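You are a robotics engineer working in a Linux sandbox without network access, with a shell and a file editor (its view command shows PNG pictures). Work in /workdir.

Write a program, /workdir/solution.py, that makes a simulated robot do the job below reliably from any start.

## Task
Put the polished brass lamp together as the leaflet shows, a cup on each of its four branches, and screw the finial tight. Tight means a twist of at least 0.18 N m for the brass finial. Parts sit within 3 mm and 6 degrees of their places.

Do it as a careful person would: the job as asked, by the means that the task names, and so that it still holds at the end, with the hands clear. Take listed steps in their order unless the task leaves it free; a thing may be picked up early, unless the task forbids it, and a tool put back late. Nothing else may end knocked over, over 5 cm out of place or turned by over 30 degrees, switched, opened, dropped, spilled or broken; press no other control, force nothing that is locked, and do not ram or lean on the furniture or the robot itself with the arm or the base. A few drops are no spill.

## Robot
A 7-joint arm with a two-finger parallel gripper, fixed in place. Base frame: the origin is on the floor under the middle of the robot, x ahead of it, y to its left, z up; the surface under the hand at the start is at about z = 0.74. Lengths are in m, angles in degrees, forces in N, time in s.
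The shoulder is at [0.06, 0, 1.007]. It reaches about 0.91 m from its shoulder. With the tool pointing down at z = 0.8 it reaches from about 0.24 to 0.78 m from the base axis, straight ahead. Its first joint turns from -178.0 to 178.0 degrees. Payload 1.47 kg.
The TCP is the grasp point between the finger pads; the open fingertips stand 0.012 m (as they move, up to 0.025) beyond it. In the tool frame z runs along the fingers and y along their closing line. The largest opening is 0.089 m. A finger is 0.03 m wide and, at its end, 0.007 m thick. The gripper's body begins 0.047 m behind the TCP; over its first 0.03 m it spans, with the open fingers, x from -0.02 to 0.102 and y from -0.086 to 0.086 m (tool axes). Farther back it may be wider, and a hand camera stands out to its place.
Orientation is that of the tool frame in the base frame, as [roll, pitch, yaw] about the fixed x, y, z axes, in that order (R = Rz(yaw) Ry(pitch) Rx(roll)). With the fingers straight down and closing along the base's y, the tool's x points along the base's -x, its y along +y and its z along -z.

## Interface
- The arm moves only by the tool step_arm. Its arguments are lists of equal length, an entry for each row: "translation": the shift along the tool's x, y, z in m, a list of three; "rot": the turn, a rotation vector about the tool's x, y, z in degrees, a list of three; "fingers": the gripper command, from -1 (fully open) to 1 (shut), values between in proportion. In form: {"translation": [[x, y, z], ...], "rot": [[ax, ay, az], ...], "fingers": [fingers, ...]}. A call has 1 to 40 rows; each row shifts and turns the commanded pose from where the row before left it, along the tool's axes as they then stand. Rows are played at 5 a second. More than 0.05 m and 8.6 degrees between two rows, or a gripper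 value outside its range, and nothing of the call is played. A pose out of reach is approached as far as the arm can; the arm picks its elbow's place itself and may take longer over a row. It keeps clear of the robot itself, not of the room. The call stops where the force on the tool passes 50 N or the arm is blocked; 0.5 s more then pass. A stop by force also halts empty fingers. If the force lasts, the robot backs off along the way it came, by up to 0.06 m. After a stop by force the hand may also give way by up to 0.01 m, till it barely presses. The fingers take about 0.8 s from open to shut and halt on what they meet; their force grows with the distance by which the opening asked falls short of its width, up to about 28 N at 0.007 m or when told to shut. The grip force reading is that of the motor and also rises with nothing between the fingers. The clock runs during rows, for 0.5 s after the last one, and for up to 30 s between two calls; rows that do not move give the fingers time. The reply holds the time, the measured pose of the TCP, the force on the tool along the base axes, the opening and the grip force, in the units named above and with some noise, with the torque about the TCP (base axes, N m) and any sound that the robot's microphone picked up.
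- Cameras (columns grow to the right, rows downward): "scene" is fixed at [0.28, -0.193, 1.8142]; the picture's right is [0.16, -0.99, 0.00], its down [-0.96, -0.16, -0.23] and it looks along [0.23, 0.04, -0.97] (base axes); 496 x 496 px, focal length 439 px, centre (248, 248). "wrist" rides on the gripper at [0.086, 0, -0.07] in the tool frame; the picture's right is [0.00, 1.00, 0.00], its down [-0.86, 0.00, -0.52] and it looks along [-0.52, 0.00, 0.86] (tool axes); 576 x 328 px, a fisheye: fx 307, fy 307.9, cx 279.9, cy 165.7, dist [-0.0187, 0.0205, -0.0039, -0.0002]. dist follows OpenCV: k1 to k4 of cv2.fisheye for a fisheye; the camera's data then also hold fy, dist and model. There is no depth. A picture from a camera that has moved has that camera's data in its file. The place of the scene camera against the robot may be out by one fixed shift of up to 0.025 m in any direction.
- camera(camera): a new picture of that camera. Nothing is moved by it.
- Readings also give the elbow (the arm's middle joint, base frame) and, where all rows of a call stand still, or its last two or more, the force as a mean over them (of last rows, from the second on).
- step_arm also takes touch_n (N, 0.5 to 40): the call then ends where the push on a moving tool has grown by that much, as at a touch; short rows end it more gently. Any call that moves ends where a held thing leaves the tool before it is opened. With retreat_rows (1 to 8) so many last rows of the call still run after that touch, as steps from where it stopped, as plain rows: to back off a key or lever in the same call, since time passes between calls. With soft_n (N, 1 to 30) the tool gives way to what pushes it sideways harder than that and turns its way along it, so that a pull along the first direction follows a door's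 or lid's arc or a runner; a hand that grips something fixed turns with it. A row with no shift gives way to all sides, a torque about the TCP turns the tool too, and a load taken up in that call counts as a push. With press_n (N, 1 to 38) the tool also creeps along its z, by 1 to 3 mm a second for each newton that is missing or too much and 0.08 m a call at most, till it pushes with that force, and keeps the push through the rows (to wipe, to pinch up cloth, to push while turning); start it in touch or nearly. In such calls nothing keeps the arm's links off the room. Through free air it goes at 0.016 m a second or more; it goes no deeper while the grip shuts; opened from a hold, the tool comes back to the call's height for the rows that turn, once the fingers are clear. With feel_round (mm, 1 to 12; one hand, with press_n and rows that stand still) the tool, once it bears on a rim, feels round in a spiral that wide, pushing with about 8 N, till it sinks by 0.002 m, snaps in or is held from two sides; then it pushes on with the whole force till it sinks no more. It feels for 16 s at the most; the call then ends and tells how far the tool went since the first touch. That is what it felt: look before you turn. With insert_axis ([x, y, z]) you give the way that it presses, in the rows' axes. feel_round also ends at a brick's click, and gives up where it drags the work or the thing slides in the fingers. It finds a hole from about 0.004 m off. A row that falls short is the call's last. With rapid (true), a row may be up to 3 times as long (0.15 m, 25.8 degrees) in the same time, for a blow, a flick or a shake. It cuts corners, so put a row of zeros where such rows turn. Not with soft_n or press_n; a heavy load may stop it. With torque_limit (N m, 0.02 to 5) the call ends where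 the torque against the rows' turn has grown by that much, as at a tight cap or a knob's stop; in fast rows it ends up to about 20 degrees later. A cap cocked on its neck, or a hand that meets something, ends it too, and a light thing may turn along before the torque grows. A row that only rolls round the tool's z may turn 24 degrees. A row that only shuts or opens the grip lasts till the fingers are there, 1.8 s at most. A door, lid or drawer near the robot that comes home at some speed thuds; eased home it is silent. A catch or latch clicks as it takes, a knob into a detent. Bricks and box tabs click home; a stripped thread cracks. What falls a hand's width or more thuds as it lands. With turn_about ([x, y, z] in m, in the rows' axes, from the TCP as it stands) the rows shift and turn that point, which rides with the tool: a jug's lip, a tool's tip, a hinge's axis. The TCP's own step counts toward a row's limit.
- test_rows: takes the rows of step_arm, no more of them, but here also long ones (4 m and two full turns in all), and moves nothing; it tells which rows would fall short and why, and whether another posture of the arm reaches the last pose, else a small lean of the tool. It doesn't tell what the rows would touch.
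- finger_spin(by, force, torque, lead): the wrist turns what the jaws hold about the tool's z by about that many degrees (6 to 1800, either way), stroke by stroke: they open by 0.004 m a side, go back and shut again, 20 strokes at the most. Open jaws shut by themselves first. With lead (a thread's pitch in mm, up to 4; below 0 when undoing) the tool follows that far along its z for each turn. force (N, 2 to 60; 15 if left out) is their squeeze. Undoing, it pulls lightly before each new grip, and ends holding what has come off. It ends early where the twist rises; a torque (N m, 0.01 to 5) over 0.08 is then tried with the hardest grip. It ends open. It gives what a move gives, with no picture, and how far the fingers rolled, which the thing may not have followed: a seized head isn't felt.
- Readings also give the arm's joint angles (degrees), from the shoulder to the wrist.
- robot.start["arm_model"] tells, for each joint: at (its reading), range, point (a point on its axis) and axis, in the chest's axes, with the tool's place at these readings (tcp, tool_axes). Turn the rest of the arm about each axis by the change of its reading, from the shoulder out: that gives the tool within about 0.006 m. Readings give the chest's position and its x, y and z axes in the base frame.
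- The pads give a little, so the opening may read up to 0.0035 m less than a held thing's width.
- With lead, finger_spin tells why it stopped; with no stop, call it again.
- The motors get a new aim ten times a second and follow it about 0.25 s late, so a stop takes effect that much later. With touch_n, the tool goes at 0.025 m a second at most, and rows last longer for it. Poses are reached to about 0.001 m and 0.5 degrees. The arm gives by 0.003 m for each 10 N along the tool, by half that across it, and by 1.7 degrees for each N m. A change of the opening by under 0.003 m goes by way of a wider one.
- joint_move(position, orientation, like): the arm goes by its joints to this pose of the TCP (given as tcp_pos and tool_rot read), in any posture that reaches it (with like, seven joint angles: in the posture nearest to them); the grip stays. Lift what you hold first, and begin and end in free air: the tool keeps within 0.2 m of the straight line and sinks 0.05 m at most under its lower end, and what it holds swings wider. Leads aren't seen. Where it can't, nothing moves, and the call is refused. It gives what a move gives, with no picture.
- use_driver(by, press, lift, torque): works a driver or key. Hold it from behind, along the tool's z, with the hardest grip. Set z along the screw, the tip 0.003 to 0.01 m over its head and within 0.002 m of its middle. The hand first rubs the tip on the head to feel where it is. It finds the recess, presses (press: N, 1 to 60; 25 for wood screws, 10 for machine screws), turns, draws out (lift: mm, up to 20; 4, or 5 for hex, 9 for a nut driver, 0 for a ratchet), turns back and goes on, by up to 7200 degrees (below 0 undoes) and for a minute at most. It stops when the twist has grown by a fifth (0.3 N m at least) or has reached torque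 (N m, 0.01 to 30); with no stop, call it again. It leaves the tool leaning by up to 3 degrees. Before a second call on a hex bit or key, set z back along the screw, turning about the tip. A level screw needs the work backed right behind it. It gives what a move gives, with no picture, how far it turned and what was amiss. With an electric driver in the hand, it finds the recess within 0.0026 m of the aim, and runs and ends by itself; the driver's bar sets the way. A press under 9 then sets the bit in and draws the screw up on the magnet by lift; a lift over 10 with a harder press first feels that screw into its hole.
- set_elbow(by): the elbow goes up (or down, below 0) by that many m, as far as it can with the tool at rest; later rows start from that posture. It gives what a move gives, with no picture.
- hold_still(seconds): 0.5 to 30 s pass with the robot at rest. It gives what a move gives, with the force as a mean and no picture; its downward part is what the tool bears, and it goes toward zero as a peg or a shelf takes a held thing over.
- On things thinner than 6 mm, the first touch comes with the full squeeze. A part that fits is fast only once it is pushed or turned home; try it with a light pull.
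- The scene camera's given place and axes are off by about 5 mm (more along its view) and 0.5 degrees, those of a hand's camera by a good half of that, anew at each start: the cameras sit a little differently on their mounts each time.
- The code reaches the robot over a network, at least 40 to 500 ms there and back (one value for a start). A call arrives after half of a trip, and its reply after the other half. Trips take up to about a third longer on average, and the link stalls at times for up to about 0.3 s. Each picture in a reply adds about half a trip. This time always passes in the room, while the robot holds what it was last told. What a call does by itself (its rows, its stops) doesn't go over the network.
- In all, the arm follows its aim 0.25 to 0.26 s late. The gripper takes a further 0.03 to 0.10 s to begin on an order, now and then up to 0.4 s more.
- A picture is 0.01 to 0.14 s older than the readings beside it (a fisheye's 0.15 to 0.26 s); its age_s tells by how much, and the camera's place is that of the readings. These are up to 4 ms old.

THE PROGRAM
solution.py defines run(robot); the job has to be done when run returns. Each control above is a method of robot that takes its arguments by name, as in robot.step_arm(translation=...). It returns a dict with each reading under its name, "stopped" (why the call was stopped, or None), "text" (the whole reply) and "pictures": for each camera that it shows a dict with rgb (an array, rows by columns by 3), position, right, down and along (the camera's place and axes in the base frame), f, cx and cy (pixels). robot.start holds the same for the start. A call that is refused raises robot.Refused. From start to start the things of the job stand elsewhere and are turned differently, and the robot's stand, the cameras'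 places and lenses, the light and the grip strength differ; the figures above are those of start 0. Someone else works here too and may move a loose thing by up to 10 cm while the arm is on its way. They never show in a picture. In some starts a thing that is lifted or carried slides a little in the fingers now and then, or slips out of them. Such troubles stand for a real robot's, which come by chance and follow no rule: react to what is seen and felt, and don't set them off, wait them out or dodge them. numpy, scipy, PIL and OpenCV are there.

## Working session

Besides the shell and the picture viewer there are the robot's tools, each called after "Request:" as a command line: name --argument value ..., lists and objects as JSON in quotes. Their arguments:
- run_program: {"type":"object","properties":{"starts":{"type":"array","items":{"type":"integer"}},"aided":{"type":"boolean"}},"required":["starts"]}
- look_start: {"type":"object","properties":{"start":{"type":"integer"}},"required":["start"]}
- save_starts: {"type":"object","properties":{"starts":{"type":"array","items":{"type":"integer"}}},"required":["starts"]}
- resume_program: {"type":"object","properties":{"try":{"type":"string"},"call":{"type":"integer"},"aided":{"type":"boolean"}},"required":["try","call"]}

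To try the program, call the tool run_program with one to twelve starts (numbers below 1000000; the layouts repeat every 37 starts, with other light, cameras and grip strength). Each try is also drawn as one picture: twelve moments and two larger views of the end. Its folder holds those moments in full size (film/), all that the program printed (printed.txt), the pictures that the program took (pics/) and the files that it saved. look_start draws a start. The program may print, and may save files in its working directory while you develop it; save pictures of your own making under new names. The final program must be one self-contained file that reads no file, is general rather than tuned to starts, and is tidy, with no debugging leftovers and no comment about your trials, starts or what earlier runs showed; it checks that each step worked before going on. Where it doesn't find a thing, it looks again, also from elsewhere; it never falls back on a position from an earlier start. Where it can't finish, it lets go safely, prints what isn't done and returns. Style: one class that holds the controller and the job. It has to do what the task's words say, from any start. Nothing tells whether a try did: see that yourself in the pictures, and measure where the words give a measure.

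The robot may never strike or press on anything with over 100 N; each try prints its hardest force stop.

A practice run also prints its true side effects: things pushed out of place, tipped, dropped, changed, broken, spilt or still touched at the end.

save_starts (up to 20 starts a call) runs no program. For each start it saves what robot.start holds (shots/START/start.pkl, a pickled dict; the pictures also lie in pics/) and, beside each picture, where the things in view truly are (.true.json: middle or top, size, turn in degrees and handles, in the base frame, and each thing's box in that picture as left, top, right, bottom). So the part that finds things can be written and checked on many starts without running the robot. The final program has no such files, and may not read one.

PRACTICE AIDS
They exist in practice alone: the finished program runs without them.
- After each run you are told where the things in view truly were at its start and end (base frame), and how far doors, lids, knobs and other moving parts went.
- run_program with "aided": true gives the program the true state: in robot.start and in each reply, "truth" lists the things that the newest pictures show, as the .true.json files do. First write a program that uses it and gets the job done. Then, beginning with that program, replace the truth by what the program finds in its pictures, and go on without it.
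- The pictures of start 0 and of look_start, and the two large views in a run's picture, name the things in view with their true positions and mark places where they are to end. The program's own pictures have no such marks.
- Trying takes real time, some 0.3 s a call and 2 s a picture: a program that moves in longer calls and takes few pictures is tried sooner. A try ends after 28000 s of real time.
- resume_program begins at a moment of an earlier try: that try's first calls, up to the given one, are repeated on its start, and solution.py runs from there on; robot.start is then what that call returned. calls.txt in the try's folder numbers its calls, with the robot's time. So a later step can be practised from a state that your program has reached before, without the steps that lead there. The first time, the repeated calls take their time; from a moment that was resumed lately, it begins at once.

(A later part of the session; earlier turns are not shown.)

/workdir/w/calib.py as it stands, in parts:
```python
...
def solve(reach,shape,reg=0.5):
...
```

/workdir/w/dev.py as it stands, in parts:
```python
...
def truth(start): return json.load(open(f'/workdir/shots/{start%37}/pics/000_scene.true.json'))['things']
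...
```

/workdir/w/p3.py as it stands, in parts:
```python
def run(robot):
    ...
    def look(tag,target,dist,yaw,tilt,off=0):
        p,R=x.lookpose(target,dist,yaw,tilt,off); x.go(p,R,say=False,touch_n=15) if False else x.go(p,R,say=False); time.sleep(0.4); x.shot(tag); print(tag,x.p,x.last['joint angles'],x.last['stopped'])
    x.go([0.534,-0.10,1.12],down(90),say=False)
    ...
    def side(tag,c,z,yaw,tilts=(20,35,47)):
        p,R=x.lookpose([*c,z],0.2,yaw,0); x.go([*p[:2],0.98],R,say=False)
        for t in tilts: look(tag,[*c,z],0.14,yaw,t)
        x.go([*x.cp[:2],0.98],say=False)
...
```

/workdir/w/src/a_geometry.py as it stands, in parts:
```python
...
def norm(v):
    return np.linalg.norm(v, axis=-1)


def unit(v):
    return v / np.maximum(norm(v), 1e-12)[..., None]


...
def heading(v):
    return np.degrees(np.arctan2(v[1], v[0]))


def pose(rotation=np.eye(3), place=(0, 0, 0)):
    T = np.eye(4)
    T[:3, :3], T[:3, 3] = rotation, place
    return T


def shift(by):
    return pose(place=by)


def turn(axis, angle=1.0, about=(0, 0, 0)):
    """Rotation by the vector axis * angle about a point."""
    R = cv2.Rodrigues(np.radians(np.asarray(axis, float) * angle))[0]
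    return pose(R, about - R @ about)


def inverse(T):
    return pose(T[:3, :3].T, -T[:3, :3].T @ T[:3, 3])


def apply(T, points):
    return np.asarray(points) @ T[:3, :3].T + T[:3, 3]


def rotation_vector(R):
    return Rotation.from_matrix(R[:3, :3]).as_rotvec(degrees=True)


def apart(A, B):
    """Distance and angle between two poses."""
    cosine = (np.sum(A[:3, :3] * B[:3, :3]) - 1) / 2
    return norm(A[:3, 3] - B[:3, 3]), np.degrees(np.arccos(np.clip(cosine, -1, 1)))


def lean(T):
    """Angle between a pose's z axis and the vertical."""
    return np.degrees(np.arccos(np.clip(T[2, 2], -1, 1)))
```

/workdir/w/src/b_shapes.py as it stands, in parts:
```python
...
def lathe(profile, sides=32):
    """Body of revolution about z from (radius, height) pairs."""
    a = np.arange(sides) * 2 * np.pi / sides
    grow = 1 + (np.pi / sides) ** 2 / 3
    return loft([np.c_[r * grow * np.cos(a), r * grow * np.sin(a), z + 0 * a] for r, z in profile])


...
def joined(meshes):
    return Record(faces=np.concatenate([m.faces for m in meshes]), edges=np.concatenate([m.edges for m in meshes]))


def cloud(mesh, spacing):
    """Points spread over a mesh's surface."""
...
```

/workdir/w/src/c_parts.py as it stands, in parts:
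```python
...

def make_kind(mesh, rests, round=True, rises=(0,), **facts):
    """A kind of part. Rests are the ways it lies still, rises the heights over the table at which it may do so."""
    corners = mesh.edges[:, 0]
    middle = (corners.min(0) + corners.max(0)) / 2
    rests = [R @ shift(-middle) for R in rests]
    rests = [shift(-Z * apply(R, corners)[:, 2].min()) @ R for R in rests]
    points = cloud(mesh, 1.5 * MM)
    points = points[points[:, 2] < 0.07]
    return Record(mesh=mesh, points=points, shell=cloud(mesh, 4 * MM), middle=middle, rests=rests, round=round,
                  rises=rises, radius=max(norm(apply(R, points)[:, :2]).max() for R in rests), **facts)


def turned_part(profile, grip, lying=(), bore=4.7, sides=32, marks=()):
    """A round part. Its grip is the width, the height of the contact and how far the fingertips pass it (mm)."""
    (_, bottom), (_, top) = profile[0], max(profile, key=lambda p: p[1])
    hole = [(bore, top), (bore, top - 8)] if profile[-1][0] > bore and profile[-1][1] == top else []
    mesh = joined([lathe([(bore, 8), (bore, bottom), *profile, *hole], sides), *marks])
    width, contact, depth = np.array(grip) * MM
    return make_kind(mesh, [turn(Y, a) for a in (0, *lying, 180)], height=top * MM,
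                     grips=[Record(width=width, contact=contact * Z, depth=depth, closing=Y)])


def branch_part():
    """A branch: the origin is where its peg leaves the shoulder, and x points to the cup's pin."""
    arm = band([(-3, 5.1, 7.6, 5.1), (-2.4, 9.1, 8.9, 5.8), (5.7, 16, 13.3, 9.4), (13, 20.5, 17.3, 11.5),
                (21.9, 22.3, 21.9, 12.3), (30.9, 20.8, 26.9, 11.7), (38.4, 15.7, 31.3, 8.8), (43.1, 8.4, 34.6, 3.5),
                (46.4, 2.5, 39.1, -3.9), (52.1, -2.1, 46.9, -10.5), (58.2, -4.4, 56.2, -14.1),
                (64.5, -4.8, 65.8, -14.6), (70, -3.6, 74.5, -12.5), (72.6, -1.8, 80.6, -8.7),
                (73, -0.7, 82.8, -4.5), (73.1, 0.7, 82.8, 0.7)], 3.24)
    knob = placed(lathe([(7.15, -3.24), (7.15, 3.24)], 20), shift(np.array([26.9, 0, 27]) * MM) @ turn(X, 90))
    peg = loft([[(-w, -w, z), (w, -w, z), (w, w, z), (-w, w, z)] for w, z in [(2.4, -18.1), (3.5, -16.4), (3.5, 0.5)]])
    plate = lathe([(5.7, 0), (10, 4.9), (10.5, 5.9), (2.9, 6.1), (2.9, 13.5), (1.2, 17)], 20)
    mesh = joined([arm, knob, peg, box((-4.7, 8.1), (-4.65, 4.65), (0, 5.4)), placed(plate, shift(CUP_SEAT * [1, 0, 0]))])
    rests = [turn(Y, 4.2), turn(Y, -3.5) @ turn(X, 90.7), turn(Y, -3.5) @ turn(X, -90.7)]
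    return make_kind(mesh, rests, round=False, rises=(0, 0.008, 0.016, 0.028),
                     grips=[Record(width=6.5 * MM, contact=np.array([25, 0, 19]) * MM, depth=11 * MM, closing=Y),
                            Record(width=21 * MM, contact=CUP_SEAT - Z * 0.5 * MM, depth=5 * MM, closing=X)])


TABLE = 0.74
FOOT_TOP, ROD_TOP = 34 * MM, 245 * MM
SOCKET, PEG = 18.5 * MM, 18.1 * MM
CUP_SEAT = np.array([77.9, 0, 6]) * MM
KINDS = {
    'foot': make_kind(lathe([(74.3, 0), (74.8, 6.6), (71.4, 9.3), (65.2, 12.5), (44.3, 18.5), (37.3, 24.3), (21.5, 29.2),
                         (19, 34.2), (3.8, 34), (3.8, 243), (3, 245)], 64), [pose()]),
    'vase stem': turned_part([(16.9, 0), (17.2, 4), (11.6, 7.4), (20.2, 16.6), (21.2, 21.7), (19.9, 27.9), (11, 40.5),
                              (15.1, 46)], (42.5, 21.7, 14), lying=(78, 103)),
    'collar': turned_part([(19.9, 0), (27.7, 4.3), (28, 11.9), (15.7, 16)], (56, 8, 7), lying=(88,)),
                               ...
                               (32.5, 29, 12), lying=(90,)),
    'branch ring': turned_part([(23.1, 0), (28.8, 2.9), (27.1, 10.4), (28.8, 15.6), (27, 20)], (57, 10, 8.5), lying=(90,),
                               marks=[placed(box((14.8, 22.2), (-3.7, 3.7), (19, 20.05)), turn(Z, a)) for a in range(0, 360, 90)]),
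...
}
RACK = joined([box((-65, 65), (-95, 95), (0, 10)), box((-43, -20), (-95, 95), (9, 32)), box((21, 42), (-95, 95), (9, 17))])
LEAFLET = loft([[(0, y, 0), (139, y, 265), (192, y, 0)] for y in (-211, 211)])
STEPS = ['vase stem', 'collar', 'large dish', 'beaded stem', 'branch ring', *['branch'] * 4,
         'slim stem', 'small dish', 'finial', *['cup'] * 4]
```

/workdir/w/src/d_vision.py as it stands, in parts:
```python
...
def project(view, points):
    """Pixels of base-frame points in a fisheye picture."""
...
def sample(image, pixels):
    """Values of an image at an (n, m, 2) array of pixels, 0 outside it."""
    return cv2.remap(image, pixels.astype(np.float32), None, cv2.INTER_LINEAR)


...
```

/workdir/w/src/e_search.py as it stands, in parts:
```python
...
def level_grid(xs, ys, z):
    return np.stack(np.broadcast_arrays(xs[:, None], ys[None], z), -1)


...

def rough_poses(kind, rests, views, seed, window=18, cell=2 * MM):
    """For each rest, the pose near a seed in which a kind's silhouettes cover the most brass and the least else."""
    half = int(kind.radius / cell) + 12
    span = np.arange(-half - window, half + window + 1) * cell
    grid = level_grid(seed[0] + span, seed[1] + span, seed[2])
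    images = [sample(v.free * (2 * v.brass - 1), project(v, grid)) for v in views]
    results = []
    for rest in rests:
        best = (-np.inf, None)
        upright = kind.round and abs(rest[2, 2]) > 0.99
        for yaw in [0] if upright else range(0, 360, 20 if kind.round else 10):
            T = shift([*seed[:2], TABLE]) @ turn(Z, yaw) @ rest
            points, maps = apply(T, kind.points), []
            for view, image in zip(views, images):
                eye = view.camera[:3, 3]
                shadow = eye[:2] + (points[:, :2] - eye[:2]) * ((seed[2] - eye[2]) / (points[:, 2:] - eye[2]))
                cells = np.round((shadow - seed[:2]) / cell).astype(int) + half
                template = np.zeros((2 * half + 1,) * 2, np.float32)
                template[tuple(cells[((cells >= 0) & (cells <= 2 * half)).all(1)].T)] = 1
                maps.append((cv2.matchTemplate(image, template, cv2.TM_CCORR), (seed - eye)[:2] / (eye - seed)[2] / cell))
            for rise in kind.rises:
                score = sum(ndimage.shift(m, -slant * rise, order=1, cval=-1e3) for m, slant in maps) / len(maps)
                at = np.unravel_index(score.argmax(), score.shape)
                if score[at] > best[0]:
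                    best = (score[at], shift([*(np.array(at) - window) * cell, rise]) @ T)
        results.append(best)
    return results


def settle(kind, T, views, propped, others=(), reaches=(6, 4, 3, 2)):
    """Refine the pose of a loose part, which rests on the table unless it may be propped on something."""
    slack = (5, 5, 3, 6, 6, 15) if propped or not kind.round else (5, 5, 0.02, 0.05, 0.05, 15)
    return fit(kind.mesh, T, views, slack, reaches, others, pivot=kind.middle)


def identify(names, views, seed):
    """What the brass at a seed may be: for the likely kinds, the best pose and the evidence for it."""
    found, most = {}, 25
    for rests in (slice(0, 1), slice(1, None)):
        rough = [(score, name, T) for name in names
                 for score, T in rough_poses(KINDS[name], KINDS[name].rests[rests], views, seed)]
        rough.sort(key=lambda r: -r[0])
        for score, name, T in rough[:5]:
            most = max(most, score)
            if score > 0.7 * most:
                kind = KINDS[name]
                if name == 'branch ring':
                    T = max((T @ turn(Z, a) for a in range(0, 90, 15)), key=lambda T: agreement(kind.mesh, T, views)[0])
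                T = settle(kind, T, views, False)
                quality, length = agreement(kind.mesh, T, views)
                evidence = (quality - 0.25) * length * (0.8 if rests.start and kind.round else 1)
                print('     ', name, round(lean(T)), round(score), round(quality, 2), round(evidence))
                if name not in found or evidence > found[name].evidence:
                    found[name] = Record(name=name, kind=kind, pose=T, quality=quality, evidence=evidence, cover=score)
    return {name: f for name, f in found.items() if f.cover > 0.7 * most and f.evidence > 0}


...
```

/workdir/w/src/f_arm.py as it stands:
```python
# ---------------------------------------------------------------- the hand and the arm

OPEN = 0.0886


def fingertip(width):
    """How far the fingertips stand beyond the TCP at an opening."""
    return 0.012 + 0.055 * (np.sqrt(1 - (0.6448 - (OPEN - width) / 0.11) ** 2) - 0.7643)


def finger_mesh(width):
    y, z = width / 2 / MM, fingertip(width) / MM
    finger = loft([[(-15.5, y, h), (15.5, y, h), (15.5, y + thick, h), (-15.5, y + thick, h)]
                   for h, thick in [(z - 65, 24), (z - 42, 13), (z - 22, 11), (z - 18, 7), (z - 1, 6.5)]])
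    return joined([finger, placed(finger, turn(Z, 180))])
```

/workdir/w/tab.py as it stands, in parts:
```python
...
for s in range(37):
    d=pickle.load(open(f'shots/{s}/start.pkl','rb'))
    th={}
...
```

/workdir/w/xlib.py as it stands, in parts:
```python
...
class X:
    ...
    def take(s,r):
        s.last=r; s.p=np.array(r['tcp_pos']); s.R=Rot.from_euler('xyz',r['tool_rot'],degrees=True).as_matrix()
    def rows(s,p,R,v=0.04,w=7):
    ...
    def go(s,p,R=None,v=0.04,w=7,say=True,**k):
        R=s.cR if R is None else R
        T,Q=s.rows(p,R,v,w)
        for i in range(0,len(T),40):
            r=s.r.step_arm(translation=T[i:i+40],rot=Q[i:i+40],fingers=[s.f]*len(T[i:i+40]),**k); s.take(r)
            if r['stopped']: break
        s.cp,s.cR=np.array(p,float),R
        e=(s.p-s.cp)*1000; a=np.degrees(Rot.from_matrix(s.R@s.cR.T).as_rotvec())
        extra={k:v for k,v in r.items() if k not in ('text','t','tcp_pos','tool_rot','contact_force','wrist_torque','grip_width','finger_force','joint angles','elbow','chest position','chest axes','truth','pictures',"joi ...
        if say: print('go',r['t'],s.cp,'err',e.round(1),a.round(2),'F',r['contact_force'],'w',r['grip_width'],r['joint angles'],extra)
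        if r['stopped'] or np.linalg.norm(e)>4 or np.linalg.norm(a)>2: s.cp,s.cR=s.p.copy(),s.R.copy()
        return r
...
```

```bash
cd /workdir; python - <<'E'
import pickle,numpy as np
for s in range(0,37,3):
    d=pickle.load(open(f'shots/{s}/start.pkl','rb')); print(s,d['tcp_pos'],d['tool_rot'],d['joint angles'],d['chest position'],d['arm_model']['point'][0])
s=open('w/src/e_search.py').read()
old=s[s.index("    found, most = {}, 25"):s.index("        rough.sort(")]
s=s.replace(old,'''    found, most = {}, 25
    for lying in (False, True):
        if any(f.quality > 0.5 for f in found.values()):
            break
        rough = [(*rough_pose(KINDS[name], rest, views, seed), name) for name in names
                 for rest in KINDS[name].rests if (10 < lean(rest) < 170) == lying]
''').replace("for score, name, T in rough[:5]:","for score, T, name in rough[:6]:").replace("(quality - 0.25) * length * (0.8 if rests.start and kind.round else 1)","(quality - 0.2) * length * (0.8 if kind.round and lean(T) > 10 else 1)")
old=s[s.index("def rough_poses"):s.index("def settle(")]
s=s.replace(old,'''def rough_pose(kind, rest, views, seed, window=18, cell=2 * MM):
    """The pose near a seed in which a kind's silhouettes cover the most brass and the least else, with its score."""
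    half = int(kind.radius / cell) + 12
    span = np.arange(-half - window, half + window + 1) * cell
    grid = level_grid(seed[0] + span, seed[1] + span, seed[2])
    images = [sample(v.free * (2 * v.brass - 1), project(v, grid)) for v in views]
    cells = level_grid(*[np.arange(2.0 * window + 1)] * 2, 0)[..., :2]
    best = (-np.inf, None)
    for yaw in range(0, 360, 10 if not kind.round else 20 if 10 < lean(rest) < 170 else 360):
        T = shift([*seed[:2], TABLE]) @ turn(Z, yaw) @ rest
        points, scores = apply(T, kind.points), 0
        for view, image in zip(views, images):
            eye = view.camera[:3, 3]
            shadow = eye[:2] + (points[:, :2] - eye[:2]) * ((seed[2] - eye[2]) / (points[:, 2:] - eye[2]))
            index = np.round((shadow - seed[:2]) / cell).astype(int) + half
            template = np.zeros((2 * half + 1,) * 2, np.float32)
            template[tuple(index[((index >= 0) & (index <= 2 * half)).all(1)].T)] = 1
            match = cv2.matchTemplate(image, template, cv2.TM_CCORR)
            slant = (seed - eye)[:2] / (eye - seed)[2] / cell
            scores += np.array([sample(match, (cells + slant * rise)[..., ::-1]) for rise in kind.rises]) / len(views)
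        k, i, j = np.unravel_index(scores.argmax(), scores.shape)
        if scores[k, i, j] > best[0]:
            best = (scores[k, i, j], shift([(i - window) * cell, (j - window) * cell, kind.rises[k]]) @ T)
    return best


''')
s='\n'.join(l for l in s.split('\n') if "print('  " not in l)
open('w/src/e_search.py','w').write(s)
E
cat >> w/src/f_arm.py <<'E'


def hand_boxes(width, opened):
    """Boxes (low and high corner; y stands for both sides) that hold the hand while it goes between two openings."""
    y, wide, z = width / 2 / MM, opened / 2 / MM, fingertip(width) / MM
    return MM * np.array([[(-15.5, y + 1.5, z - 20), (15.5, wide + 7, z)],
                          [(-16, y + 1.5, z - 42), (16, wide + 13, z - 20)],
                          [(-20, y, -47), (20, wide + 28, z - 42)],
                          [(-25, -99, -80), (25, max(wide + 47, 57), -42)],
                          [(-45, -99, -155), (45, max(wide + 47, 62), -62)],
                          [(-63, -99, -125), (0, 45, -75)],
                          [(20, -99, -135), (108, 28, -56)]])


def hand_corners(boxes):
    corners = np.array([list(itertools.product(*b.T * [[1], [0], [1]] + [[0, 0], [-b[1, 1], b[1, 1]], [0, 0]])) for b in boxes])
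    return corners.reshape(-1, 3)


def hand_gap(tool, boxes, points):
    """Distance from the hand to the table and to the nearest of some points."""
    local = (points - tool[:3, 3]) @ tool[:3, :3]
    local[:, 1] = abs(local[:, 1])
    local = local[((local > (-0.09, -1, -0.18)) & (local < (0.13, 0.12, 0.05))).all(1)]
    outside = np.maximum(np.maximum(boxes[:, None, 0] - local, local - boxes[:, None, 1]), 0)
    return norm(outside).min(initial=1)


def arm_gap(bones, points):
    """Distance from the forearm and the wrist, given by the points that join them, to the table and some points."""
    gap = bones[:, 2].min() - TABLE
    for a, b in zip(bones, bones[1:]):
        t = np.clip((points - a) @ (b - a) / dot(b - a, b - a), 0, 1)
        gap = min(gap, norm(points - a - t[:, None] * (b - a)).min())
    return gap - 0.062


def make_arm(start):
    """The arm's kinematics in the base frame."""
    model, chest = start['arm_model'], pose(np.transpose(start['chest axes']), start['chest position'])
    return Record(at=np.array(model['at']), limits=np.transpose(model['range']), points=apply(chest, model['point']),
                  axes=unit(model['axis'] @ chest[:3, :3].T), tool=chest @ pose(np.transpose(model['tool_axes']), model['tcp']))


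def forward(arm, q):
    """Joint axes, points on them, and the tool's axes and place, for rows of joint angles."""
    R, p, axes, points = np.tile(np.eye(3), (len(q), 1, 1)), np.zeros((len(q), 3)), [], []
    for k in range(7):
        axes.append(R @ arm.axes[k])
        points.append(R @ arm.points[k] + p)
        by = Rotation.from_rotvec(axes[k] * np.radians(q[:, k:k + 1] - arm.at[k])).as_matrix()
        R, p = by @ R, points[k] + dot(by, (p - points[k])[:, None])
    return np.stack(axes, 1), np.stack(points, 1), R @ arm.tool[:3, :3], R @ arm.tool[:3, 3] + p


def postures(arm, tools):
    """Elbow-up postures for tool poses: their strain (infinite if out of reach), joint angles and outer bones."""
    tools = np.array(tools)
    q = np.array([[c[0], 0, 0, 100, 0, 80, -c[5]] for c in map(polar, tools)])
    give = np.array([1, 1, 0.02, 1, 1, 1, 1])
    for _ in range(24):
        axes, points, R, p = forward(arm, q)
        error = np.c_[tools[:, :3, 3] - p, 0.2 * Rotation.from_matrix(tools[:, :3, :3] @ R.transpose(0, 2, 1)).as_rotvec()]
        J = np.concatenate([np.cross(axes, p[:, None] - points), 0.2 * axes], 2)
        pull = np.linalg.solve(J.transpose(0, 2, 1) @ (J * give[:, None]) + 1e-4 * np.eye(6), error[..., None])
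        step = np.degrees(give * (J @ pull)[..., 0])
        q = np.clip(q + step / np.maximum(abs(step).max(1, keepdims=True) / 20, 1), *arm.limits)
    spare = np.minimum(q - arm.limits[0], arm.limits[1] - q).min(1)
    spare = np.minimum(spare, np.minimum(q[:, 3] - 22, q[:, 5] + 5))
    strain = np.where((norm(error) < MM) & (spare > 14), (np.clip(45 - spare, 0, None) / 30) ** 2, np.inf)
    back = tools[:, :3, 3, None] - tools[:, :3, 2, None] * [0.247, 0.15]
    return strain, q, np.concatenate([points[:, [3, 5]], back.transpose(0, 2, 1)], 1)


def polar(T):
    """A tool pose as azimuth, radius and height about the shoulder, two tilts, and the spin about its own axis."""
    p = T[:3, 3] - SHOULDER
    R = turn(Z, -heading(p))[:3, :3] @ T[:3, :3]
    tilt = unit(np.array([R[1, 2], -R[0, 2], 0])) * (180 - lean(R))
    return np.array([heading(p), norm(p[:2]), p[2], *tilt[:2], heading(turn(-tilt)[:3, :3] @ R[:, 0])])


def from_polar(azimuth, radius, height, roll, pitch, spin):
    return (shift(SHOULDER) @ turn(Z, azimuth) @ shift([radius, 0, height])
            @ turn([roll, pitch, 0]) @ turn(Z, spin) @ turn(X, 180))


def within_reach(T):
    """The pose itself, or the first one toward the robot that leaves the elbow bent."""
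    for _ in range(40):
        wrist = T[:3, 3] - 0.247 * T[:3, 2] - SHOULDER
        along = wrist @ T[:3, 2]
        if np.hypot(along, norm(wrist - along * T[:3, 2]) - 0.076) < 0.63:
            break
        T = shift(-0.01 * unit(wrist * [1, 1, 0])) @ T
    return T


def straight(A, B, step=0.04, angle=7.0):
    """Poses from A (left out) to B along a line."""
    distance, between = apart(A, B)
    count = int(max(distance / step, between / angle)) + 1
    rotation = rotation_vector(inverse(A) @ B)
    return [shift(t * (B - A)[:3, 3]) @ A @ turn(rotation, t) for t in np.arange(1, count + 1) / count]


def swing(A, B):
    """Poses from A (left out) to B round the robot; the wrist never spins through its far side."""
    a, b = polar(A), polar(B)
    count = int(max(abs(b - a) / (4, 0.03, 0.03, 5, 5, 7))) + 1
    return [within_reach(from_polar(*a + t * (b - a))) for t in np.arange(1, count) / count] + [B]


E
sed -i 's/^OPEN = 0.0886/OPEN = 0.0886\nSHOULDER = np.array([0.06, 0, 1.007])/' w/src/f_arm.py
cat > /tmp/t.py <<'E'
exec(open('/workdir/w/dev.py').read())
st=pickle.load(open('shots/0/start.pkl','rb')); arm=make_arm(st)
T0=pose(Rotation.from_euler('xyz',st['tool_rot'],degrees=True).as_matrix(),st['tcp_pos']); print(polar(T0), apart(from_polar(*polar(T0)),T0))
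P=[T0]+[from_polar(10,r,z-1.007,a,b,s) for r,z,a,b,s in [(.65,.77,0,0,0),(.67,.77,0,0,0),(.75,.77,0,-30,0),(.2,.77,0,0,0),(.5,.8,40,0,90),(.5,.8,40,0,-90),(.5,.8,0,-40,140),(.5,.94,90,0,90),(.5,.94,90,0,-90),(.5,.94,0,-90,0),(.35,.94,0,-90,0),(.5,.94,0,-60,0),(.35,.8,0,40,0),(.45,.8,0,40,0),(.52,1.07,0,-38,0),(.58,1.04,0,0,0),(.6,1.04,0,0,0),(.5,.94,50,-50,45)]]
t=time.time(); s,q,b=postures(arm,P); print(time.time()-t)
for p,a,c in zip(P,s,q): print(polar(p).round(2),round(a,2),c.round(),round(apart(within_reach(p),p)[0],3))
t=time.time(); postures(arm,P*50); print(time.time()-t)
print(hand_corners(hand_boxes(.03,.05))[:8])
E
python /tmp/t.py
```

```text
0 [0.2702, -0.374, 1.0717] [180.0, 0.0, -180.0] [-60.9, -9.8, 0.2, 110.3, 0.0, 79.5, 119.2] [-0.0002, -0.0002, 1.0069] [0.06, 0.0, 0.0]
3 [0.4526, 0.0974, 1.0471] [180.0, 0.0, -180.0] [94.3, -39.7, -59.8, 116.7, -33.5, 86.6, -136.3] [0.0001, -0.0001, 1.0069] [0.06, 0.0, 0.0]
6 [0.4479, 0.1168, 0.9881] [180.0, 0.0, 180.0] [95.3, -38.2, -64.1, 125.0, -34.9, 76.8, -133.9] [0.0001, -0.0002, 1.0069] [0.06, 0.0, 0.0]
9 [0.3171, -0.4023, 1.0236] [180.0, 0.0, -180.0] [-57.3, -0.2, -0.2, 107.8, 0.0, 72.4, 122.5] [0.0001, 0.0002, 1.007] [0.06, 0.0, 0.0]
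12 [0.464, -0.2644, 1.0224] [180.0, 0.0, 180.0] [-29.7, 0.9, -3.5, 106.8, 0.1, 72.4, 146.8] [-0.0001, -0.0001, 1.0069] [0.06, 0.0, 0.0]
15 [0.3915, -0.0045, 1.0746] [-180.0, 0.0, -179.9] [54.1, -39.9, -38.1, 124.8, -23.3, 88.7, -156.3] [-0.0, -0.0001, 1.007] [0.06, 0.0, 0.0]
18 [0.4037, 0.1893, 1.0736] [180.0, 0.0, -180.0] [66.0, -20.1, -30.8, 116.4, -10.3, 81.1, -141.7] [0.0, 0.0001, 1.0071] [0.06, 0.0, 0.0]
21 [0.2781, -0.2373, 1.0721] [-180.0, 0.0, -180.0] [-46.4, -30.5, -0.8, 127.9, -0.4, 82.6, 132.9] [0.0, 0.0, 1.0069] [0.06, 0.0, 0.0]
24 [0.3825, -0.0349, 1.0776] [-180.0, 0.0, 180.0] [70.5, -55.3, -45.1, 123.4, -36.2, 99.8, -146.4] [-0.0001, -0.0001, 1.007] [0.06, 0.0, 0.0]
27 [0.1261, 0.3612, 1.0674] [-180.0, 0.0, -180.0] [78.4, -21.7, 1.0, 121.9, 0.4, 79.8, -100.8] [-0.0001, 0.0001, 1.007] [0.06, 0.0, 0.0]
30 [0.2453, -0.3082, 1.0857] [-180.0, 0.0, -180.0] [-57.1, -22.9, -1.5, 119.9, -0.6, 83.0, 121.5] [-0.0001, -0.0001, 1.0068] [0.06, 0.0, 0.0]
33 [0.321, -0.3576, 1.0155] [-180.0, 0.0, 180.0] [-52.2, -6.7, -1.6, 116.3, -0.2, 70.4, 126.2] [0.0001, -0.0001, 1.007] [0.06, 0.0, 0.0]
36 [0.4333, -0.3124, 1.0543] [-180.0, 0.0, -179.9] [-37.2, 1.3, -2.8, 101.0, 0.1, 77.6, 140.0] [-0.0, -0.0001, 1.0069] [0.06, 0.0, 0.0]
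[ -60.6626    0.429     0.0647    0.        0.     -119.3374] (np.float64(0.0), np.float64(0.0))
0.04076218605041504
[ -60.66    0.43    0.06    0.      0.   -119.34] 0.0 [-61. -10.   0. 110.   0.  80. 119.] 0.0
[10.    0.65 -0.24 -0.   -0.    0.  ] 0.0 [10. 49.  0. 79.  0. 53.  0.] 0.0
[10.    0.67 -0.24 -0.    0.   -0.  ] 0.0 [10. 53.  0. 70.  0. 57.  0.] 0.0
[ 10.     0.75  -0.24  -0.   -30.    -0.  ] 0.75 [10. 54. -0. 82. -0. 14.  0.] 0.0
[10.    0.2  -0.24 -0.   -0.    0.  ] inf [ 10. -30.   0. 181.  -0.  27.   0.] 0.0
[10.    0.5  -0.21 40.   -0.   90.  ] 0.03 [  -5.   28.   -0.  112.   46.   61. -135.] 0.0
[ 10.     0.5   -0.21  40.     0.   -90.  ] 0.0 [ -5.  28.  -0. 112.  46.  61.  45.] 0.0
[ 10.     0.5   -0.21   0.   -40.   140.  ] inf [  10.   20.   -0.  150.    0.  -30. -140.] 0.0
[10.    0.5  -0.07 90.   -0.   90.  ] 0.14 [ -18.   40.   -0.   98.   68.  109. -141.] 0.0
[ 10.     0.5   -0.07  90.     0.   -90.  ] 0.0 [-18.  40.  -0.  98.  68. 109.  39.] 0.0
[ 10.     0.5   -0.07  -0.   -90.    -0.  ] inf [ 10.  36.   0. 150.   0. -95.  -0.] 0.0
[ 10.     0.35  -0.07  -0.   -90.    -0.  ] inf [ 10.  54.   0. 181.   0. -95.   0.] 0.0
[ 10.     0.5   -0.07  -0.   -60.    -0.  ] inf [ 10.   3.   0. 159.   0. -41.  -0.] 0.0
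[10.    0.35 -0.21 -0.   40.    0.  ] 0.0 [ 10.  25.   0. 115.   0.  80.   0.] 0.0
[10.    0.45 -0.21 -0.   40.    0.  ] 0.0 [10. 42.  0. 87.  0. 92.  0.] 0.0
[ 10.     0.52   0.06  -0.   -38.    -0.  ] 0.24 [ 10. -16.   0. 133.  -0.  25.   0.] 0.0
[10.    0.58  0.03 -0.   -0.    0.  ] 0.0 [10. 21. -0. 78.  0. 81.  0.] 0.0
[10.    0.6   0.03 -0.    0.   -0.  ] 0.0 [10. 26. -0. 70.  0. 84.  0.] 0.0
[ 10.     0.5   -0.07  50.   -50.    45.  ] 0.1 [  -9.    2.   -1.  140.   97.   60. -140.] 0.0
0.5481128692626953
[[-0.0155 -0.032   0.0046]
 [-0.0155 -0.032   0.0246]
 [-0.0155  0.032   0.0046]
 [-0.0155  0.032   0.0246]
 [ 0.0155 -0.032   0.0046]
 [ 0.0155 -0.032   0.0246]
 [ 0.0155  0.032   0.0046]
 [ 0.0155  0.032   0.0246]]
```

```bash
cd /workdir; grep -rhoE "(\| .*\) [a-zA-Z].*|'stopped': '[^']*')" runs/*/printed.txt | sed -E 's/^\|.*\) //' | sort | uniq -c | sort -rn | head -12; head -30 runs/014_start19/calls.txt; grep -h "feel" runs/*/printed.txt | head -5
```

```text
    284 None None
     12 stopped in row 4: the force on the tool changed by as much as was asked; the commanded pose now lies on the row's line, as far along as the tool got None
     11 stopped in row 1: the force on the tool changed by as much as was asked; the commanded pose now lies on the row's line, as far along as the tool got None
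      9 stopped in row 2: the force on the tool changed by as much as was asked; the commanded pose now lies on the row's line, as far along as the tool got None
      7 stopped in row 3: the force on the tool changed by as much as was asked; the commanded pose now lies on the row's line, as far along as the tool got None
      4 stopped in row 3: the held thing left the tool; the commanded pose is now the measured one None
      3 stopped in row 1: the held thing left the tool; the commanded pose is now the measured one None
      1 stopped in row 7: the held thing left the tool; the commanded pose is now the measured one None
      1 stopped in row 3: the held thing left the tool; the commanded pose is now the measured one thud
      1 stopped in row 3: it sank and bears again, or is held from two sides; the commanded pose is now the measured one None
      1 stopped in row 2: the held thing left the tool; the commanded pose is now the measured one thud
      1 'stopped': 'stopped in row 4: the force on the tool passed its limit at 68 N (the readings are from after the stop); the commanded pose is now the measured one'
1 3.3 s joint_move
2 4.1 s step_arm
3 5.5 s step_arm
4 6.7 s step_arm
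5 8.7 s step_arm
6 8.8 s camera
7 11.6 s step_arm
8 12.4 s step_arm
9 13.2 s step_arm
10 14.1 s step_arm
11 14.2 s camera
12 16.0 s step_arm
13 18.4 s step_arm
14 18.5 s camera
15 22.4 s step_arm
16 23.4 s step_arm
17 24.2 s step_arm
18 25.0 s step_arm
19 25.1 s camera
20 26.6 s step_arm
21 30.1 s step_arm
22 30.9 s step_arm
23 32.1 s step_arm
24 33.4 s step_arm
25 34.7 s step_arm
26 35.9 s step_arm
27 36.0 s camera
28 37.3 s step_arm
29 38.4 s step_arm
30 39.5 s step_arm
   feel 128.5 [0.5351 0.0044 0.9509] F [3.1, -1.6, -5.5] T [0.0, -0.1, 0.01] w 0.0264 24.0 | ([0.535, 0.005, 0.93], 2) ([0.535, 0.005, 0.862], 0) None None
   feel 275.7 [0.5341 0.0046 0.9523] F [2.1, 2.1, 0.7] T [0.0, -0.01, -0.02] w 0.0234 23.3 | ([0.534, 0.004, 0.939], 0) ([0.535, 0.005, 0.862], 0) None None
   feel 88.7 [0.5336 0.0047 0.9483] F [1.0, 4.2, -1.7] T [0.01, -0.01, 0.0] w 0.0557 23.4 | ([0.533, 0.004, 0.934], 0) ([0.534, 0.005, 0.862], 0) None None
   feel 144.9 [0.5349 0.0056 0.9646] F [-4.1, -2.5, -3.6] T [-0.06, 0.05, -0.02] w 0.0264 27.5 | ([0.535, 0.006, 0.944], 0) ([0.534, 0.005, 0.862], 0) None None
   feel 136.5 [0.534  0.0047 0.9381] F [-1.0, -0.2, -4.8] T [0.01, -0.06, -0.06] w 0.0263 27.6 | ([0.534, 0.005, 0.917], 1) ([0.534, 0.006, 0.862], 0) None None
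```

```bash
cd /workdir; python - <<'E'
s=open('w/src/c_parts.py').read()
s=s.replace('''    width, contact, depth = np.array(grip) * MM
    return make_kind(mesh, [turn(Y, a) for a in (0, *lying, 180)], height=top * MM, spins=not marks,''','XX')
a=s.index("def make_kind"); b=s.index("def branch_part")
s=s[:a]+'''def make_kind(mesh, rests, grips=(), round=True, rises=(0,)):
    """A kind of part. Rests are the ways it lies still, rises the heights over the table at which it may do so."""
    corners = mesh.edges[:, 0]
    middle = (corners.min(0) + corners.max(0)) / 2
    rests = [R @ shift(-middle) for R in rests]
    rests = [shift(-Z * apply(R, corners)[:, 2].min()) @ R for R in rests]
    return Record(mesh=mesh, points=cloud(mesh, 1.5 * MM), shell=cloud(mesh, 3.5 * MM), middle=middle, rests=rests,
                  radius=max(norm(apply(R, corners)[:, :2]).max() for R in rests), height=corners[:, 2].max(),
                  grips=grips, round=round, rises=rises)


def make_grip(width, contact, depth, closing=Y, cost=0):
    """Where the pads meet a part, how wide it is there and how far the fingertips go past that point (mm)."""
    return Record(width=width * MM, contact=np.multiply(contact, MM), depth=depth * MM, closing=closing, cost=cost)


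def turned_part(profile, width, contact, depth, lying=(), bore=4.7, sides=32, marks=()):
    """A round part with a bore, gripped across a width at the height of contact."""
    radius, top = profile[-1]
    hole = [(bore, top), (bore, top - 8)] if radius > 10 else []
    mesh = joined([lathe([(bore, 8), (bore, 0), *profile, *hole], sides), *marks])
    return make_kind(mesh, [turn(Y, a) for a in (0, *lying, 180)], [make_grip(width, contact * Z, depth)])


'''+s[b:]
a=s.index("    return make_kind(mesh, rests, round=False"); b=s.index("TABLE = ")
s=s[:a]+'''    grips = [make_grip(6.5, (26, 0, 19), 11), make_grip(21, (77.9, 0, 5.5), 5, X, 0.5),
             make_grip(11.5, (39, 0, 5), 4, turn(Y, -37)[:3, 0], 1), make_grip(22.5, (25, 0, 23), 4, Z, 1),
             make_grip(10.5, (9.5, 0, 12.7), 4, turn(Y, -130)[:3, 0], 1.5)]
    return make_kind(mesh, rests, grips, round=False, rises=(0, 0.008, 0.016, 0.028))


'''+s[b:]
import re
s=re.sub(r"\((42.5, 21.7, 14|56, 8, 7|26, 18, 9.5|32.5, 29, 12|57, 10, 8.5|24, 28.5, 10|25.5, 15, 7|32, 31, 14|46, 28.5, 15)\)",r"\1",s)
s=s.replace("FOOT_TOP, ROD_TOP = 34 * MM, 245 * MM\nSOCKET, PEG = 18.5 * MM, 18.1 * MM","FOOT_TOP, ROD_TOP = 34 * MM, 245 * MM\nSOCKET, PEG, PIN = 18.5 * MM, 18.1 * MM, 11 * MM")
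s=s.replace("RACK = joined(","RACK_SOCKETS = np.array([(-31.5, y, 32) for y in (-69, -23, 23, 69)]) * MM\nRACK = joined(")
open('w/src/c_parts.py','w').write(s)
s=open('w/src/f_arm.py').read()
a=s.index("def hand_corners"); b=s.index("def hand_gap")
s=s[:a]+'''def hand_corners(boxes):
    return np.array([c for low, high in boxes for c in itertools.product((low[0], high[0]), (-high[1], high[1]), (low[2], high[2]))])


'''+s[b:]
s=s.replace('"""Distance from the hand to the table and to the nearest of some points."""','"""Distance from the hand to the nearest of some points."""')
open('w/src/f_arm.py','w').write(s)
E
cat > w/src/g_plan.py <<'E'
# ---------------------------------------------------------------- planning

PLAY = 12 * MM
SLIDING_PITCH = -40


def make_hold(kind, grip, in_tool):
    """A part in the fingers: its pose in the tool frame, and the room that the hand takes up."""
    boxes = hand_boxes(grip.width, grip.width + PLAY)
    return Record(kind=kind, grip=grip, pose=in_tool, boxes=boxes, corners=hand_corners(boxes))


def pitch(hold):
    """How far the hand leans over the upright part; the camera is on top where it is positive."""
    return np.degrees(np.arctan2(hold.pose[0, 2], -hold.pose[2, 2]))


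def pitched(hold, angle):
    """The hold after the hand has pivoted about the pads' contact to a pitch."""
    return make_hold(hold.kind, hold.grip, turn(Y, pitch(hold) - angle, apply(hold.pose, hold.grip.contact)) @ hold.pose)


def tool_at(hold, goal, above):
    """The tool pose that has the held part a height above its goal."""
    return shift(Z * above) @ goal.base.pose @ goal.offset @ inverse(hold.pose)


def pivot_height(hold, goal):
    """The lowest height over its seat at which the rod, sticking through a part, is still short of the palm."""
    return goal.travel - hold.grip.contact[2] - apply(hold.pose, hold.grip.contact)[2] - 0.047 + 15 * MM


def rise(tool, points, level):
    """Poses from a tool pose (left out) upward until points that ride with the tool are all above a level."""
    by = max(level - apply(tool, points)[:, 2].min(), 0)
    return [within_reach(T) for T in straight(tool, shift(Z * by) @ tool, 0.03)]


def laden(hold):
    return np.r_[hold.corners, apply(hold.pose, hold.kind.shell)]


def way_out(tool, hold):
    """Poses that draw the open fingers off a part and above whatever stands on the table."""
    back = tool @ shift(-Z * 0.04)
    return straight(tool, back, 0.02) + rise(back, hold.corners, TABLE + 0.068)


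def route_cost(world, tools, hold, loaded=False):
    """Cost of passing through tool poses; infinite where they are out of reach or too near anything."""
    gap = 1
    for tool in tools:
        gap = min(gap, hand_gap(tool, hold.boxes, world.points))
        if loaded:
            gap = min(gap, world.tree.query(apply(tool @ hold.pose, hold.kind.shell[::3]))[0].min() - 2 * MM)
        if gap < 1.5 * MM or apply(tool, hold.corners)[:, 2].min() < TABLE + 0.8 * MM:
            return np.inf
    strain, _, bones = postures(world.arm, tools)
    if min(arm_gap(b, world.points[::5]) for b in bones) < 5 * MM:
        return np.inf
    return strain.max() + 1.5 * max(1 - gap / 0.008, 0) ** 2


def grasp_options(part):
    """Cost, grip and tool poses (the firmest first) for each direction from which a part may be taken."""
    axis = part.pose[:3, 2]
    for grip in part.kind.grips:
        if not part.kind.round:
            lines = [part.pose[:3, :3] @ grip.closing]
        elif abs(axis[2]) > 0.8:
            lines = [unit(np.cross(axis, turn(Z, a)[:3, 0])) for a in range(0, 180, 15)]
        else:
            lines = [unit(np.cross(axis, Z))]
        for y in (sign * line for line in lines for sign in (1, -1) if abs(line[2]) < 0.5):
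            z = unit(y[2] * y - Z)
            square = pose(np.transpose([np.cross(y, z), y, z]), apply(part.pose, grip.contact))
            for tilt in (0, 10, -10, 20, -20, 28, -28, 35, -35, 42, -42, 50, 58):
                tools = [(extra + 1.5 * (1 - share), square @ turn(Y, tilt)
                          @ shift([np.sign(tilt) * side, 0, max(share * grip.depth, 2.5 * MM) - fingertip(grip.width)]))
                         for share in (1, 0.7, 0.45) for extra, side in ((0, 0), (0.3, 8 * MM))]
                yield grip.cost + abs(tilt) / 100 + (tilt / 50) ** 2, grip, tools


def grasps(world, part):
    """The grasps that fit between a part's neighbours and are within reach, the best first."""
    near = world.points[norm(world.points - part.pose[:3, 3]) < 0.3]
    own, found = apply(part.pose, part.kind.points[::2]), []
    for cost, grip, tools in grasp_options(part):
        hold = make_hold(part.kind, grip, None)
        for extra, tool in tools:
            if (apply(tool, hold.corners)[:, 2].min() > TABLE + 0.9 * MM and hand_gap(tool, hold.boxes, own) > 0.3 * MM
                    and (gap := hand_gap(tool, hold.boxes, near)) > 1.5 * MM):
                hold.pose = inverse(tool) @ part.pose
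                found.append(Record(tool=tool, hold=hold, cost=cost + extra + max(1 - gap / 0.008, 0) + abs(polar(tool)[5]) / 500))
                break
    for grasp, strain in zip(found, postures(world.arm, [g.tool for g in found])[0] if found else []):
        grasp.cost += strain
    return sorted((g for g in found if g.cost < np.inf), key=lambda g: g.cost)


def plan_placing(world, hold, goals):
    """The best way to bring a held part to one of some goals and get the hand clear again, or None."""
    options = [Record(goal=goal, last=last, cost=goal.cost + extra) for goal in goals
               for extra, last in [(0, hold), (0.4, pitched(hold, SLIDING_PITCH))][:1 + goal.pivots]
               if lean(hold.pose) > 180 - goal.lean_limit]
    options = [o for o in options if hand_gap(tool_at(o.last, o.goal, 0), hold.boxes, world.points) > 1.5 * MM]
    if not options:
        return None
    seats = [tool_at(o.last, o.goal, 0) for o in options]
    for option, seat, strain in zip(options, seats, postures(world.arm, seats)[0]):
        option.cost += abs(polar(seat)[5]) / 500 + ((180 - lean(seat)) / 90) ** 2
        option.least = option.cost + strain
    best = None
    for option in sorted(options, key=lambda o: o.least)[:12]:
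        if option.least > (best.cost - 0.1 if best else 1e9):
            break
        goal, last = option.goal, option.last
        standoff, seat = tool_at(hold, goal, goal.travel + goal.standoff), tool_at(last, goal, 0)
        option.way_in = rise(standoff, laden(hold), world.level)[::-1] + [standoff]
        level = 0 if last is hold else max(pivot_height(hold, goal), 0)
        turning = [tool_at(pitched(hold, a), goal, level) for a in np.linspace(pitch(hold), pitch(last), 5)]
        out = way_out(seat, hold)
        down = straight(standoff, turning[0], 0.02) + turning + straight(turning[-1], seat, 0.03)
        option.cost += max(route_cost(world, option.way_in, hold, True),
                           route_cost(world, down + out + rise(out[-1], hold.corners, world.level), hold))
        if option.cost < (best.cost if best else np.inf):
            best = option
    return best


def plan_transfer(world, part, goals):
    """The best grasp of a part from which it can be brought to one of some goals, or None."""
    best, placings = None, {}
    for grasp in grasps(world, part):
        if best and grasp.cost > best.cost - 0.5:
            break
        hold = grasp.hold
        key = tuple(np.round(hold.pose[:3, 2 * part.kind.round:] * ([20] * (3 - 2 * part.kind.round) + [400])).flat)
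        if key not in placings:
            placings[key] = plan_placing(world, hold, goals)
        if placings[key] is None or best and grasp.cost + placings[key].cost > best.cost:
            continue
        out = way_out(grasp.tool, hold)
        grasp.way_in = rise(out[-1], hold.corners, world.level)[::-1] + out[-1:]
        lift = rise(grasp.tool, laden(hold), world.level)
        grasp.cost += placings[key].cost + 0.5 * max(route_cost(world, out + grasp.way_in, hold),
                                                     route_cost(world, lift[1:], hold, True))
        if grasp.cost < (best.cost if best else np.inf):
            best = grasp
    return best


def make_goal(base, offset, travel=0.0, standoff=0.03, pivots=False, lean_limit=180, cost=0):
    """A pose for a part, given relative to a base part; it is reached by a travel straight down."""
    return Record(base=base, offset=offset, travel=travel, standoff=standoff, pivots=pivots, lean_limit=lean_limit, cost=cost)


def lamp_goals(lamp, name):
    """The places on the lamp, as it stands, where a part of this name may go."""
    taken = [part.goal for part in lamp if part.name == name]
    if name == 'branch':
        ring = next(part for part in lamp if part.name == 'branch ring')
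        sockets = [turn(Z, a) @ shift([SOCKET, 0, 0.02]) for a in range(0, 360, 90)]
        return [make_goal(ring, socket, PEG, 0.045) for socket in sockets if not any(np.allclose(socket, g.offset) for g in taken)]
    yaws = [turn(Z, a) for a in range(0, 360, 15)]
    if name == 'cup':
        return [make_goal(part, shift(CUP_SEAT) @ yaw, PIN, 0.04) for part in lamp
                if part.name == 'branch' and not any(g.base is part for g in taken) for yaw in yaws]
    seat = FOOT_TOP + sum(KINDS[n].height for n in STEPS[:STEPS.index(name)] if n != 'branch')
    return [make_goal(lamp[0], shift(Z * seat) @ yaw, ROD_TOP - seat, 0.02, name != 'finial', 4 if name == 'finial' else 180)
            for yaw in yaws]


def table_goals(world, outline, rest):
    """Free places within an outline on the table where a part may be left at rest, its top away from the robot."""
    spots = level_grid(np.arange(0, 0.7, 0.02), np.arange(-0.6, 0.7, 0.02), TABLE).reshape(-1, 3)
    spots = spots[(spots[:, :2] @ outline[:, :2].T + outline[:, 2] < -0.02).all(1)]
    room = cKDTree(world.points[:, :2]).query(spots[:, :2])[0]
    cost = np.clip(0.13 - room, 0, 1) * 20 + (norm((spots - SHOULDER)[:, :2]) - 0.43) ** 2 * 60
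    goals = []
    for _ in range(3):
        spot, yaws = spots[cost.argmin()], range(0, 360, 30)
        for T in (shift(spot) @ turn(Z, a) @ rest for a in yaws):
            goals.append(make_goal(Record(pose=T), pose(), cost=cost.min() + norm(T[:2, 2]) - T[:2, 2] @ unit(spot[:2])))
        cost[norm(spots - spot) < 0.08] = np.inf
    return goals


def make_world(arm, things, fixtures):
    """What the hand must keep clear of, and the level above all of it."""
    points = np.concatenate([apply(t.pose, t.kind.shell) for t in things] + fixtures)
    return Record(arm=arm, points=points, tree=cKDTree(points), level=points[:, 2].max() + 0.02)


E
sed -i "s/\[a-f\]_/[a-g]_/" w/dev.py
cat > w/feas.py <<'E'
exec(open('/workdir/w/dev.py').read())
NAMES={'lamp foot':'foot','vase stem':'vase stem','brass collar':'collar','large oil dish':'large dish','beaded stem':'beaded stem','branch ring':'branch ring','lamp branch':'branch','slim stem':'slim stem','small oil dish':'small dish','oil cup':'cup','brass finial':'finial'}
def layout(s):
    parts=[]
    for t in truth(s):
        n=NAMES[t['name']]; k=KINDS[n]
        if n=='branch':
            R=turn(X,-t['tilt']) if t['tilt']>60 else turn(Y,t['tilt'])
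            T=shift(t['centre'])@turn(Z,t['yaw'])@R@shift(-k.middle)
        else: T=shift([*t['centre'][:2],TABLE])
        parts.append(Record(name=n,kind=k,pose=T))
    return parts
if __name__=='__main__':
  for s in map(int,sys.argv[1:]):
    st=pickle.load(open(f'shots/{s}/start.pkl','rb')); arm=make_arm(st); loose=layout(s); t0=time.time()
    lamp=[p for p in loose if p.name=='foot']; loose=[p for p in loose if p.name!='foot']
    outline=ConvexHull([p.pose[:2,3] for p in loose]).equations; line=[]
    for name in STEPS:
        c=sorted([p for p in loose if p.name==name],key=lambda p:(lean(p.pose)<45,norm(p.pose[:2,3])))
        if not c: continue
        part=c[0]; loose=[p for p in loose if p is not part]; w=make_world(arm,lamp+loose,[]); w.level=max(w.level,1.025); goals=lamp_goals(lamp,name)
        for stage in range(3):
            g=plan_transfer(w,part,goals)
            if g: break
            for rest in [r for r in part.kind.rests if lean(r)<lean(part.pose)+20]:
                tg=table_goals(w,outline,rest); h=plan_transfer(w,part,tg)
                if h: break
            if not h: break
            pl=plan_placing(w,h.hold,tg); line.append(f'[{name} r{norm(part.pose[:2,3]):.2f} {lean(part.pose):.0f}->{lean(rest):.0f} g{h.hold.grip.width*1e3:.0f} t{180-lean(h.tool):.0f} c{h.cost:.1f}]'); part.pose=pl.goal.base.pose
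        if not g: line.append('FAIL '+name); goal=goals[0]
        else:
            pl=plan_placing(w,g.hold,goals); goal=pl.goal
            tilt=180-lean(g.tool)
            if tilt>5 or g.cost>1.5: line.append(f'{name} r{norm(part.pose[:2,3]):.2f} g{g.hold.grip.width*1e3:.0f} t{tilt:.0f}/{180-lean(g.hold.pose):.0f} c{g.cost:.1f};')
        part.pose=goal.base.pose@goal.offset; part.goal=goal; lamp.append(part)
    print(s,f'{time.time()-t0:.0f}s',*line,flush=True)
E
export OMP_NUM_THREADS=1 OPENBLAS_NUM_THREADS=1; timeout 550 python w/feas.py 19 10 > /tmp/o1 2>&1 & timeout 550 python w/feas.py 2 7 > /tmp/o2 2>&1; wait; cat /tmp/o1 /tmp/o2
```

```text
19 85s vase stem r0.39 g42 t10/10 c1.8; large dish r0.56 g26 t42/42 c2.2; branch r0.36 g7 t10/6 c0.3; slim stem r0.53 g24 t28/28 c1.5; small dish r0.35 g26 t0/0 c1.5;
10 90s vase stem r0.60 g42 t10/10 c1.9; collar r0.66 g56 t0/0 c1.7; large dish r0.63 g26 t42/42 c2.4; beaded stem r0.52 g32 t10/10 c1.1; branch ring r0.78 g57 t20/20 c2.5; branch r0.70 g21 t35/55 c3.2; branch r0.85 g21 t10/100 c4.5; branch r0.77 g7 t10/14 c0.9; slim stem r0.44 g24 t28/28 c1.6; small dish r0.54 g26 t10/10 c1.0; cup r0.71 g46 t10/10 c0.4; cup r0.73 g46 t20/20 c0.9;
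2 82s vase stem r0.36 g42 t20/20 c2.0; large dish r0.40 g26 t42/42 c2.1; branch r0.64 g21 t10/86 c2.3; branch r0.68 g7 t10/14 c0.8; branch r0.82 g21 t11/10 c1.0; cup r0.75 g46 t10/10 c0.3; FAIL cup
7 75s vase stem r0.52 g42 t0/0 c1.5; large dish r0.39 g26 t42/42 c2.2; branch r0.86 g21 t35/55 c3.2; [branch r0.80 4->4 g7 t20 c0.9] small dish r0.42 g26 t20/20 c1.8;
```

```bash
cd /workdir; cat > /tmp/t.py <<'E'
__name__='x'; exec(open('/workdir/w/feas.py').read())
import cProfile,pstats
s=19; st=pickle.load(open(f'shots/{s}/start.pkl','rb')); arm=make_arm(st); loose=layout(s)
lamp=[p for p in loose if p.name=='foot']; loose=[p for p in loose if p.name!='foot']
pr=cProfile.Profile()
for name in STEPS[:11]:
    part=[p for p in loose if p.name==name][0]; loose=[p for p in loose if p is not part]; w=make_world(arm,lamp+loose,[]); goals=lamp_goals(lamp,name)
    if name in('large dish','slim stem','vase stem','small dish'): pr.enable(); plan_transfer(w,part,goals); pr.disable()
    G=grasps(w,part); g=G[0]; pl=plan_placing(w,g.hold,goals); goal=pl.goal
    seat=tool_at(pl.last,goal,0); loc=apply(inverse(seat),w.points); loc[:,1]=abs(loc[:,1]); b=g.hold.boxes
    d=norm(np.maximum(np.maximum(b[:,None,0]-loc,loc-b[:,None,1]),0)).min(1)
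    print(name,len(G),round(g.cost,2),round(pitch(g.hold)),'pl',round(pl.cost,2),round(pl.least,2),round(pitch(pl.last)),polar(seat).round(2),(d*1e3).round())
    part.pose=goal.base.pose@goal.offset; part.goal=goal; lamp.append(part)
pstats.Stats(pr).sort_stats('cumtime').print_stats(12)
print([(t['centre'],round(norm(np.array(t['centre'][:2])-[.06,0]),3)) for t in truth(2) if t['name']=='oil cup'])
E
OMP_NUM_THREADS=1 OPENBLAS_NUM_THREADS=1 python /tmp/t.py | cut -c1-150
```

```text
vase stem 206 0.3 -10 pl 1.42 0.72 -40 [ -0.04   0.48  -0.2   34.63  20.02 -59.96] [ 4. 18. 18. 10.  8.  3. 54.]
collar 169 0.17 0 pl 0.84 0.72 -40 [ -0.37   0.48  -0.17  34.51  20.22 -59.63] [14. 22. 25. 13. 11.  6. 57.]Traceback (most recent call last):
  File "/tmp/t.py", line 9, in <module>
    G=grasps(w,part); g=G[0]; pl=plan_placing(w,g.hold,goals); goal=pl.goal
                                                                    ^^^^^^^
AttributeError: 'NoneType' object has no attribute 'goal'
```

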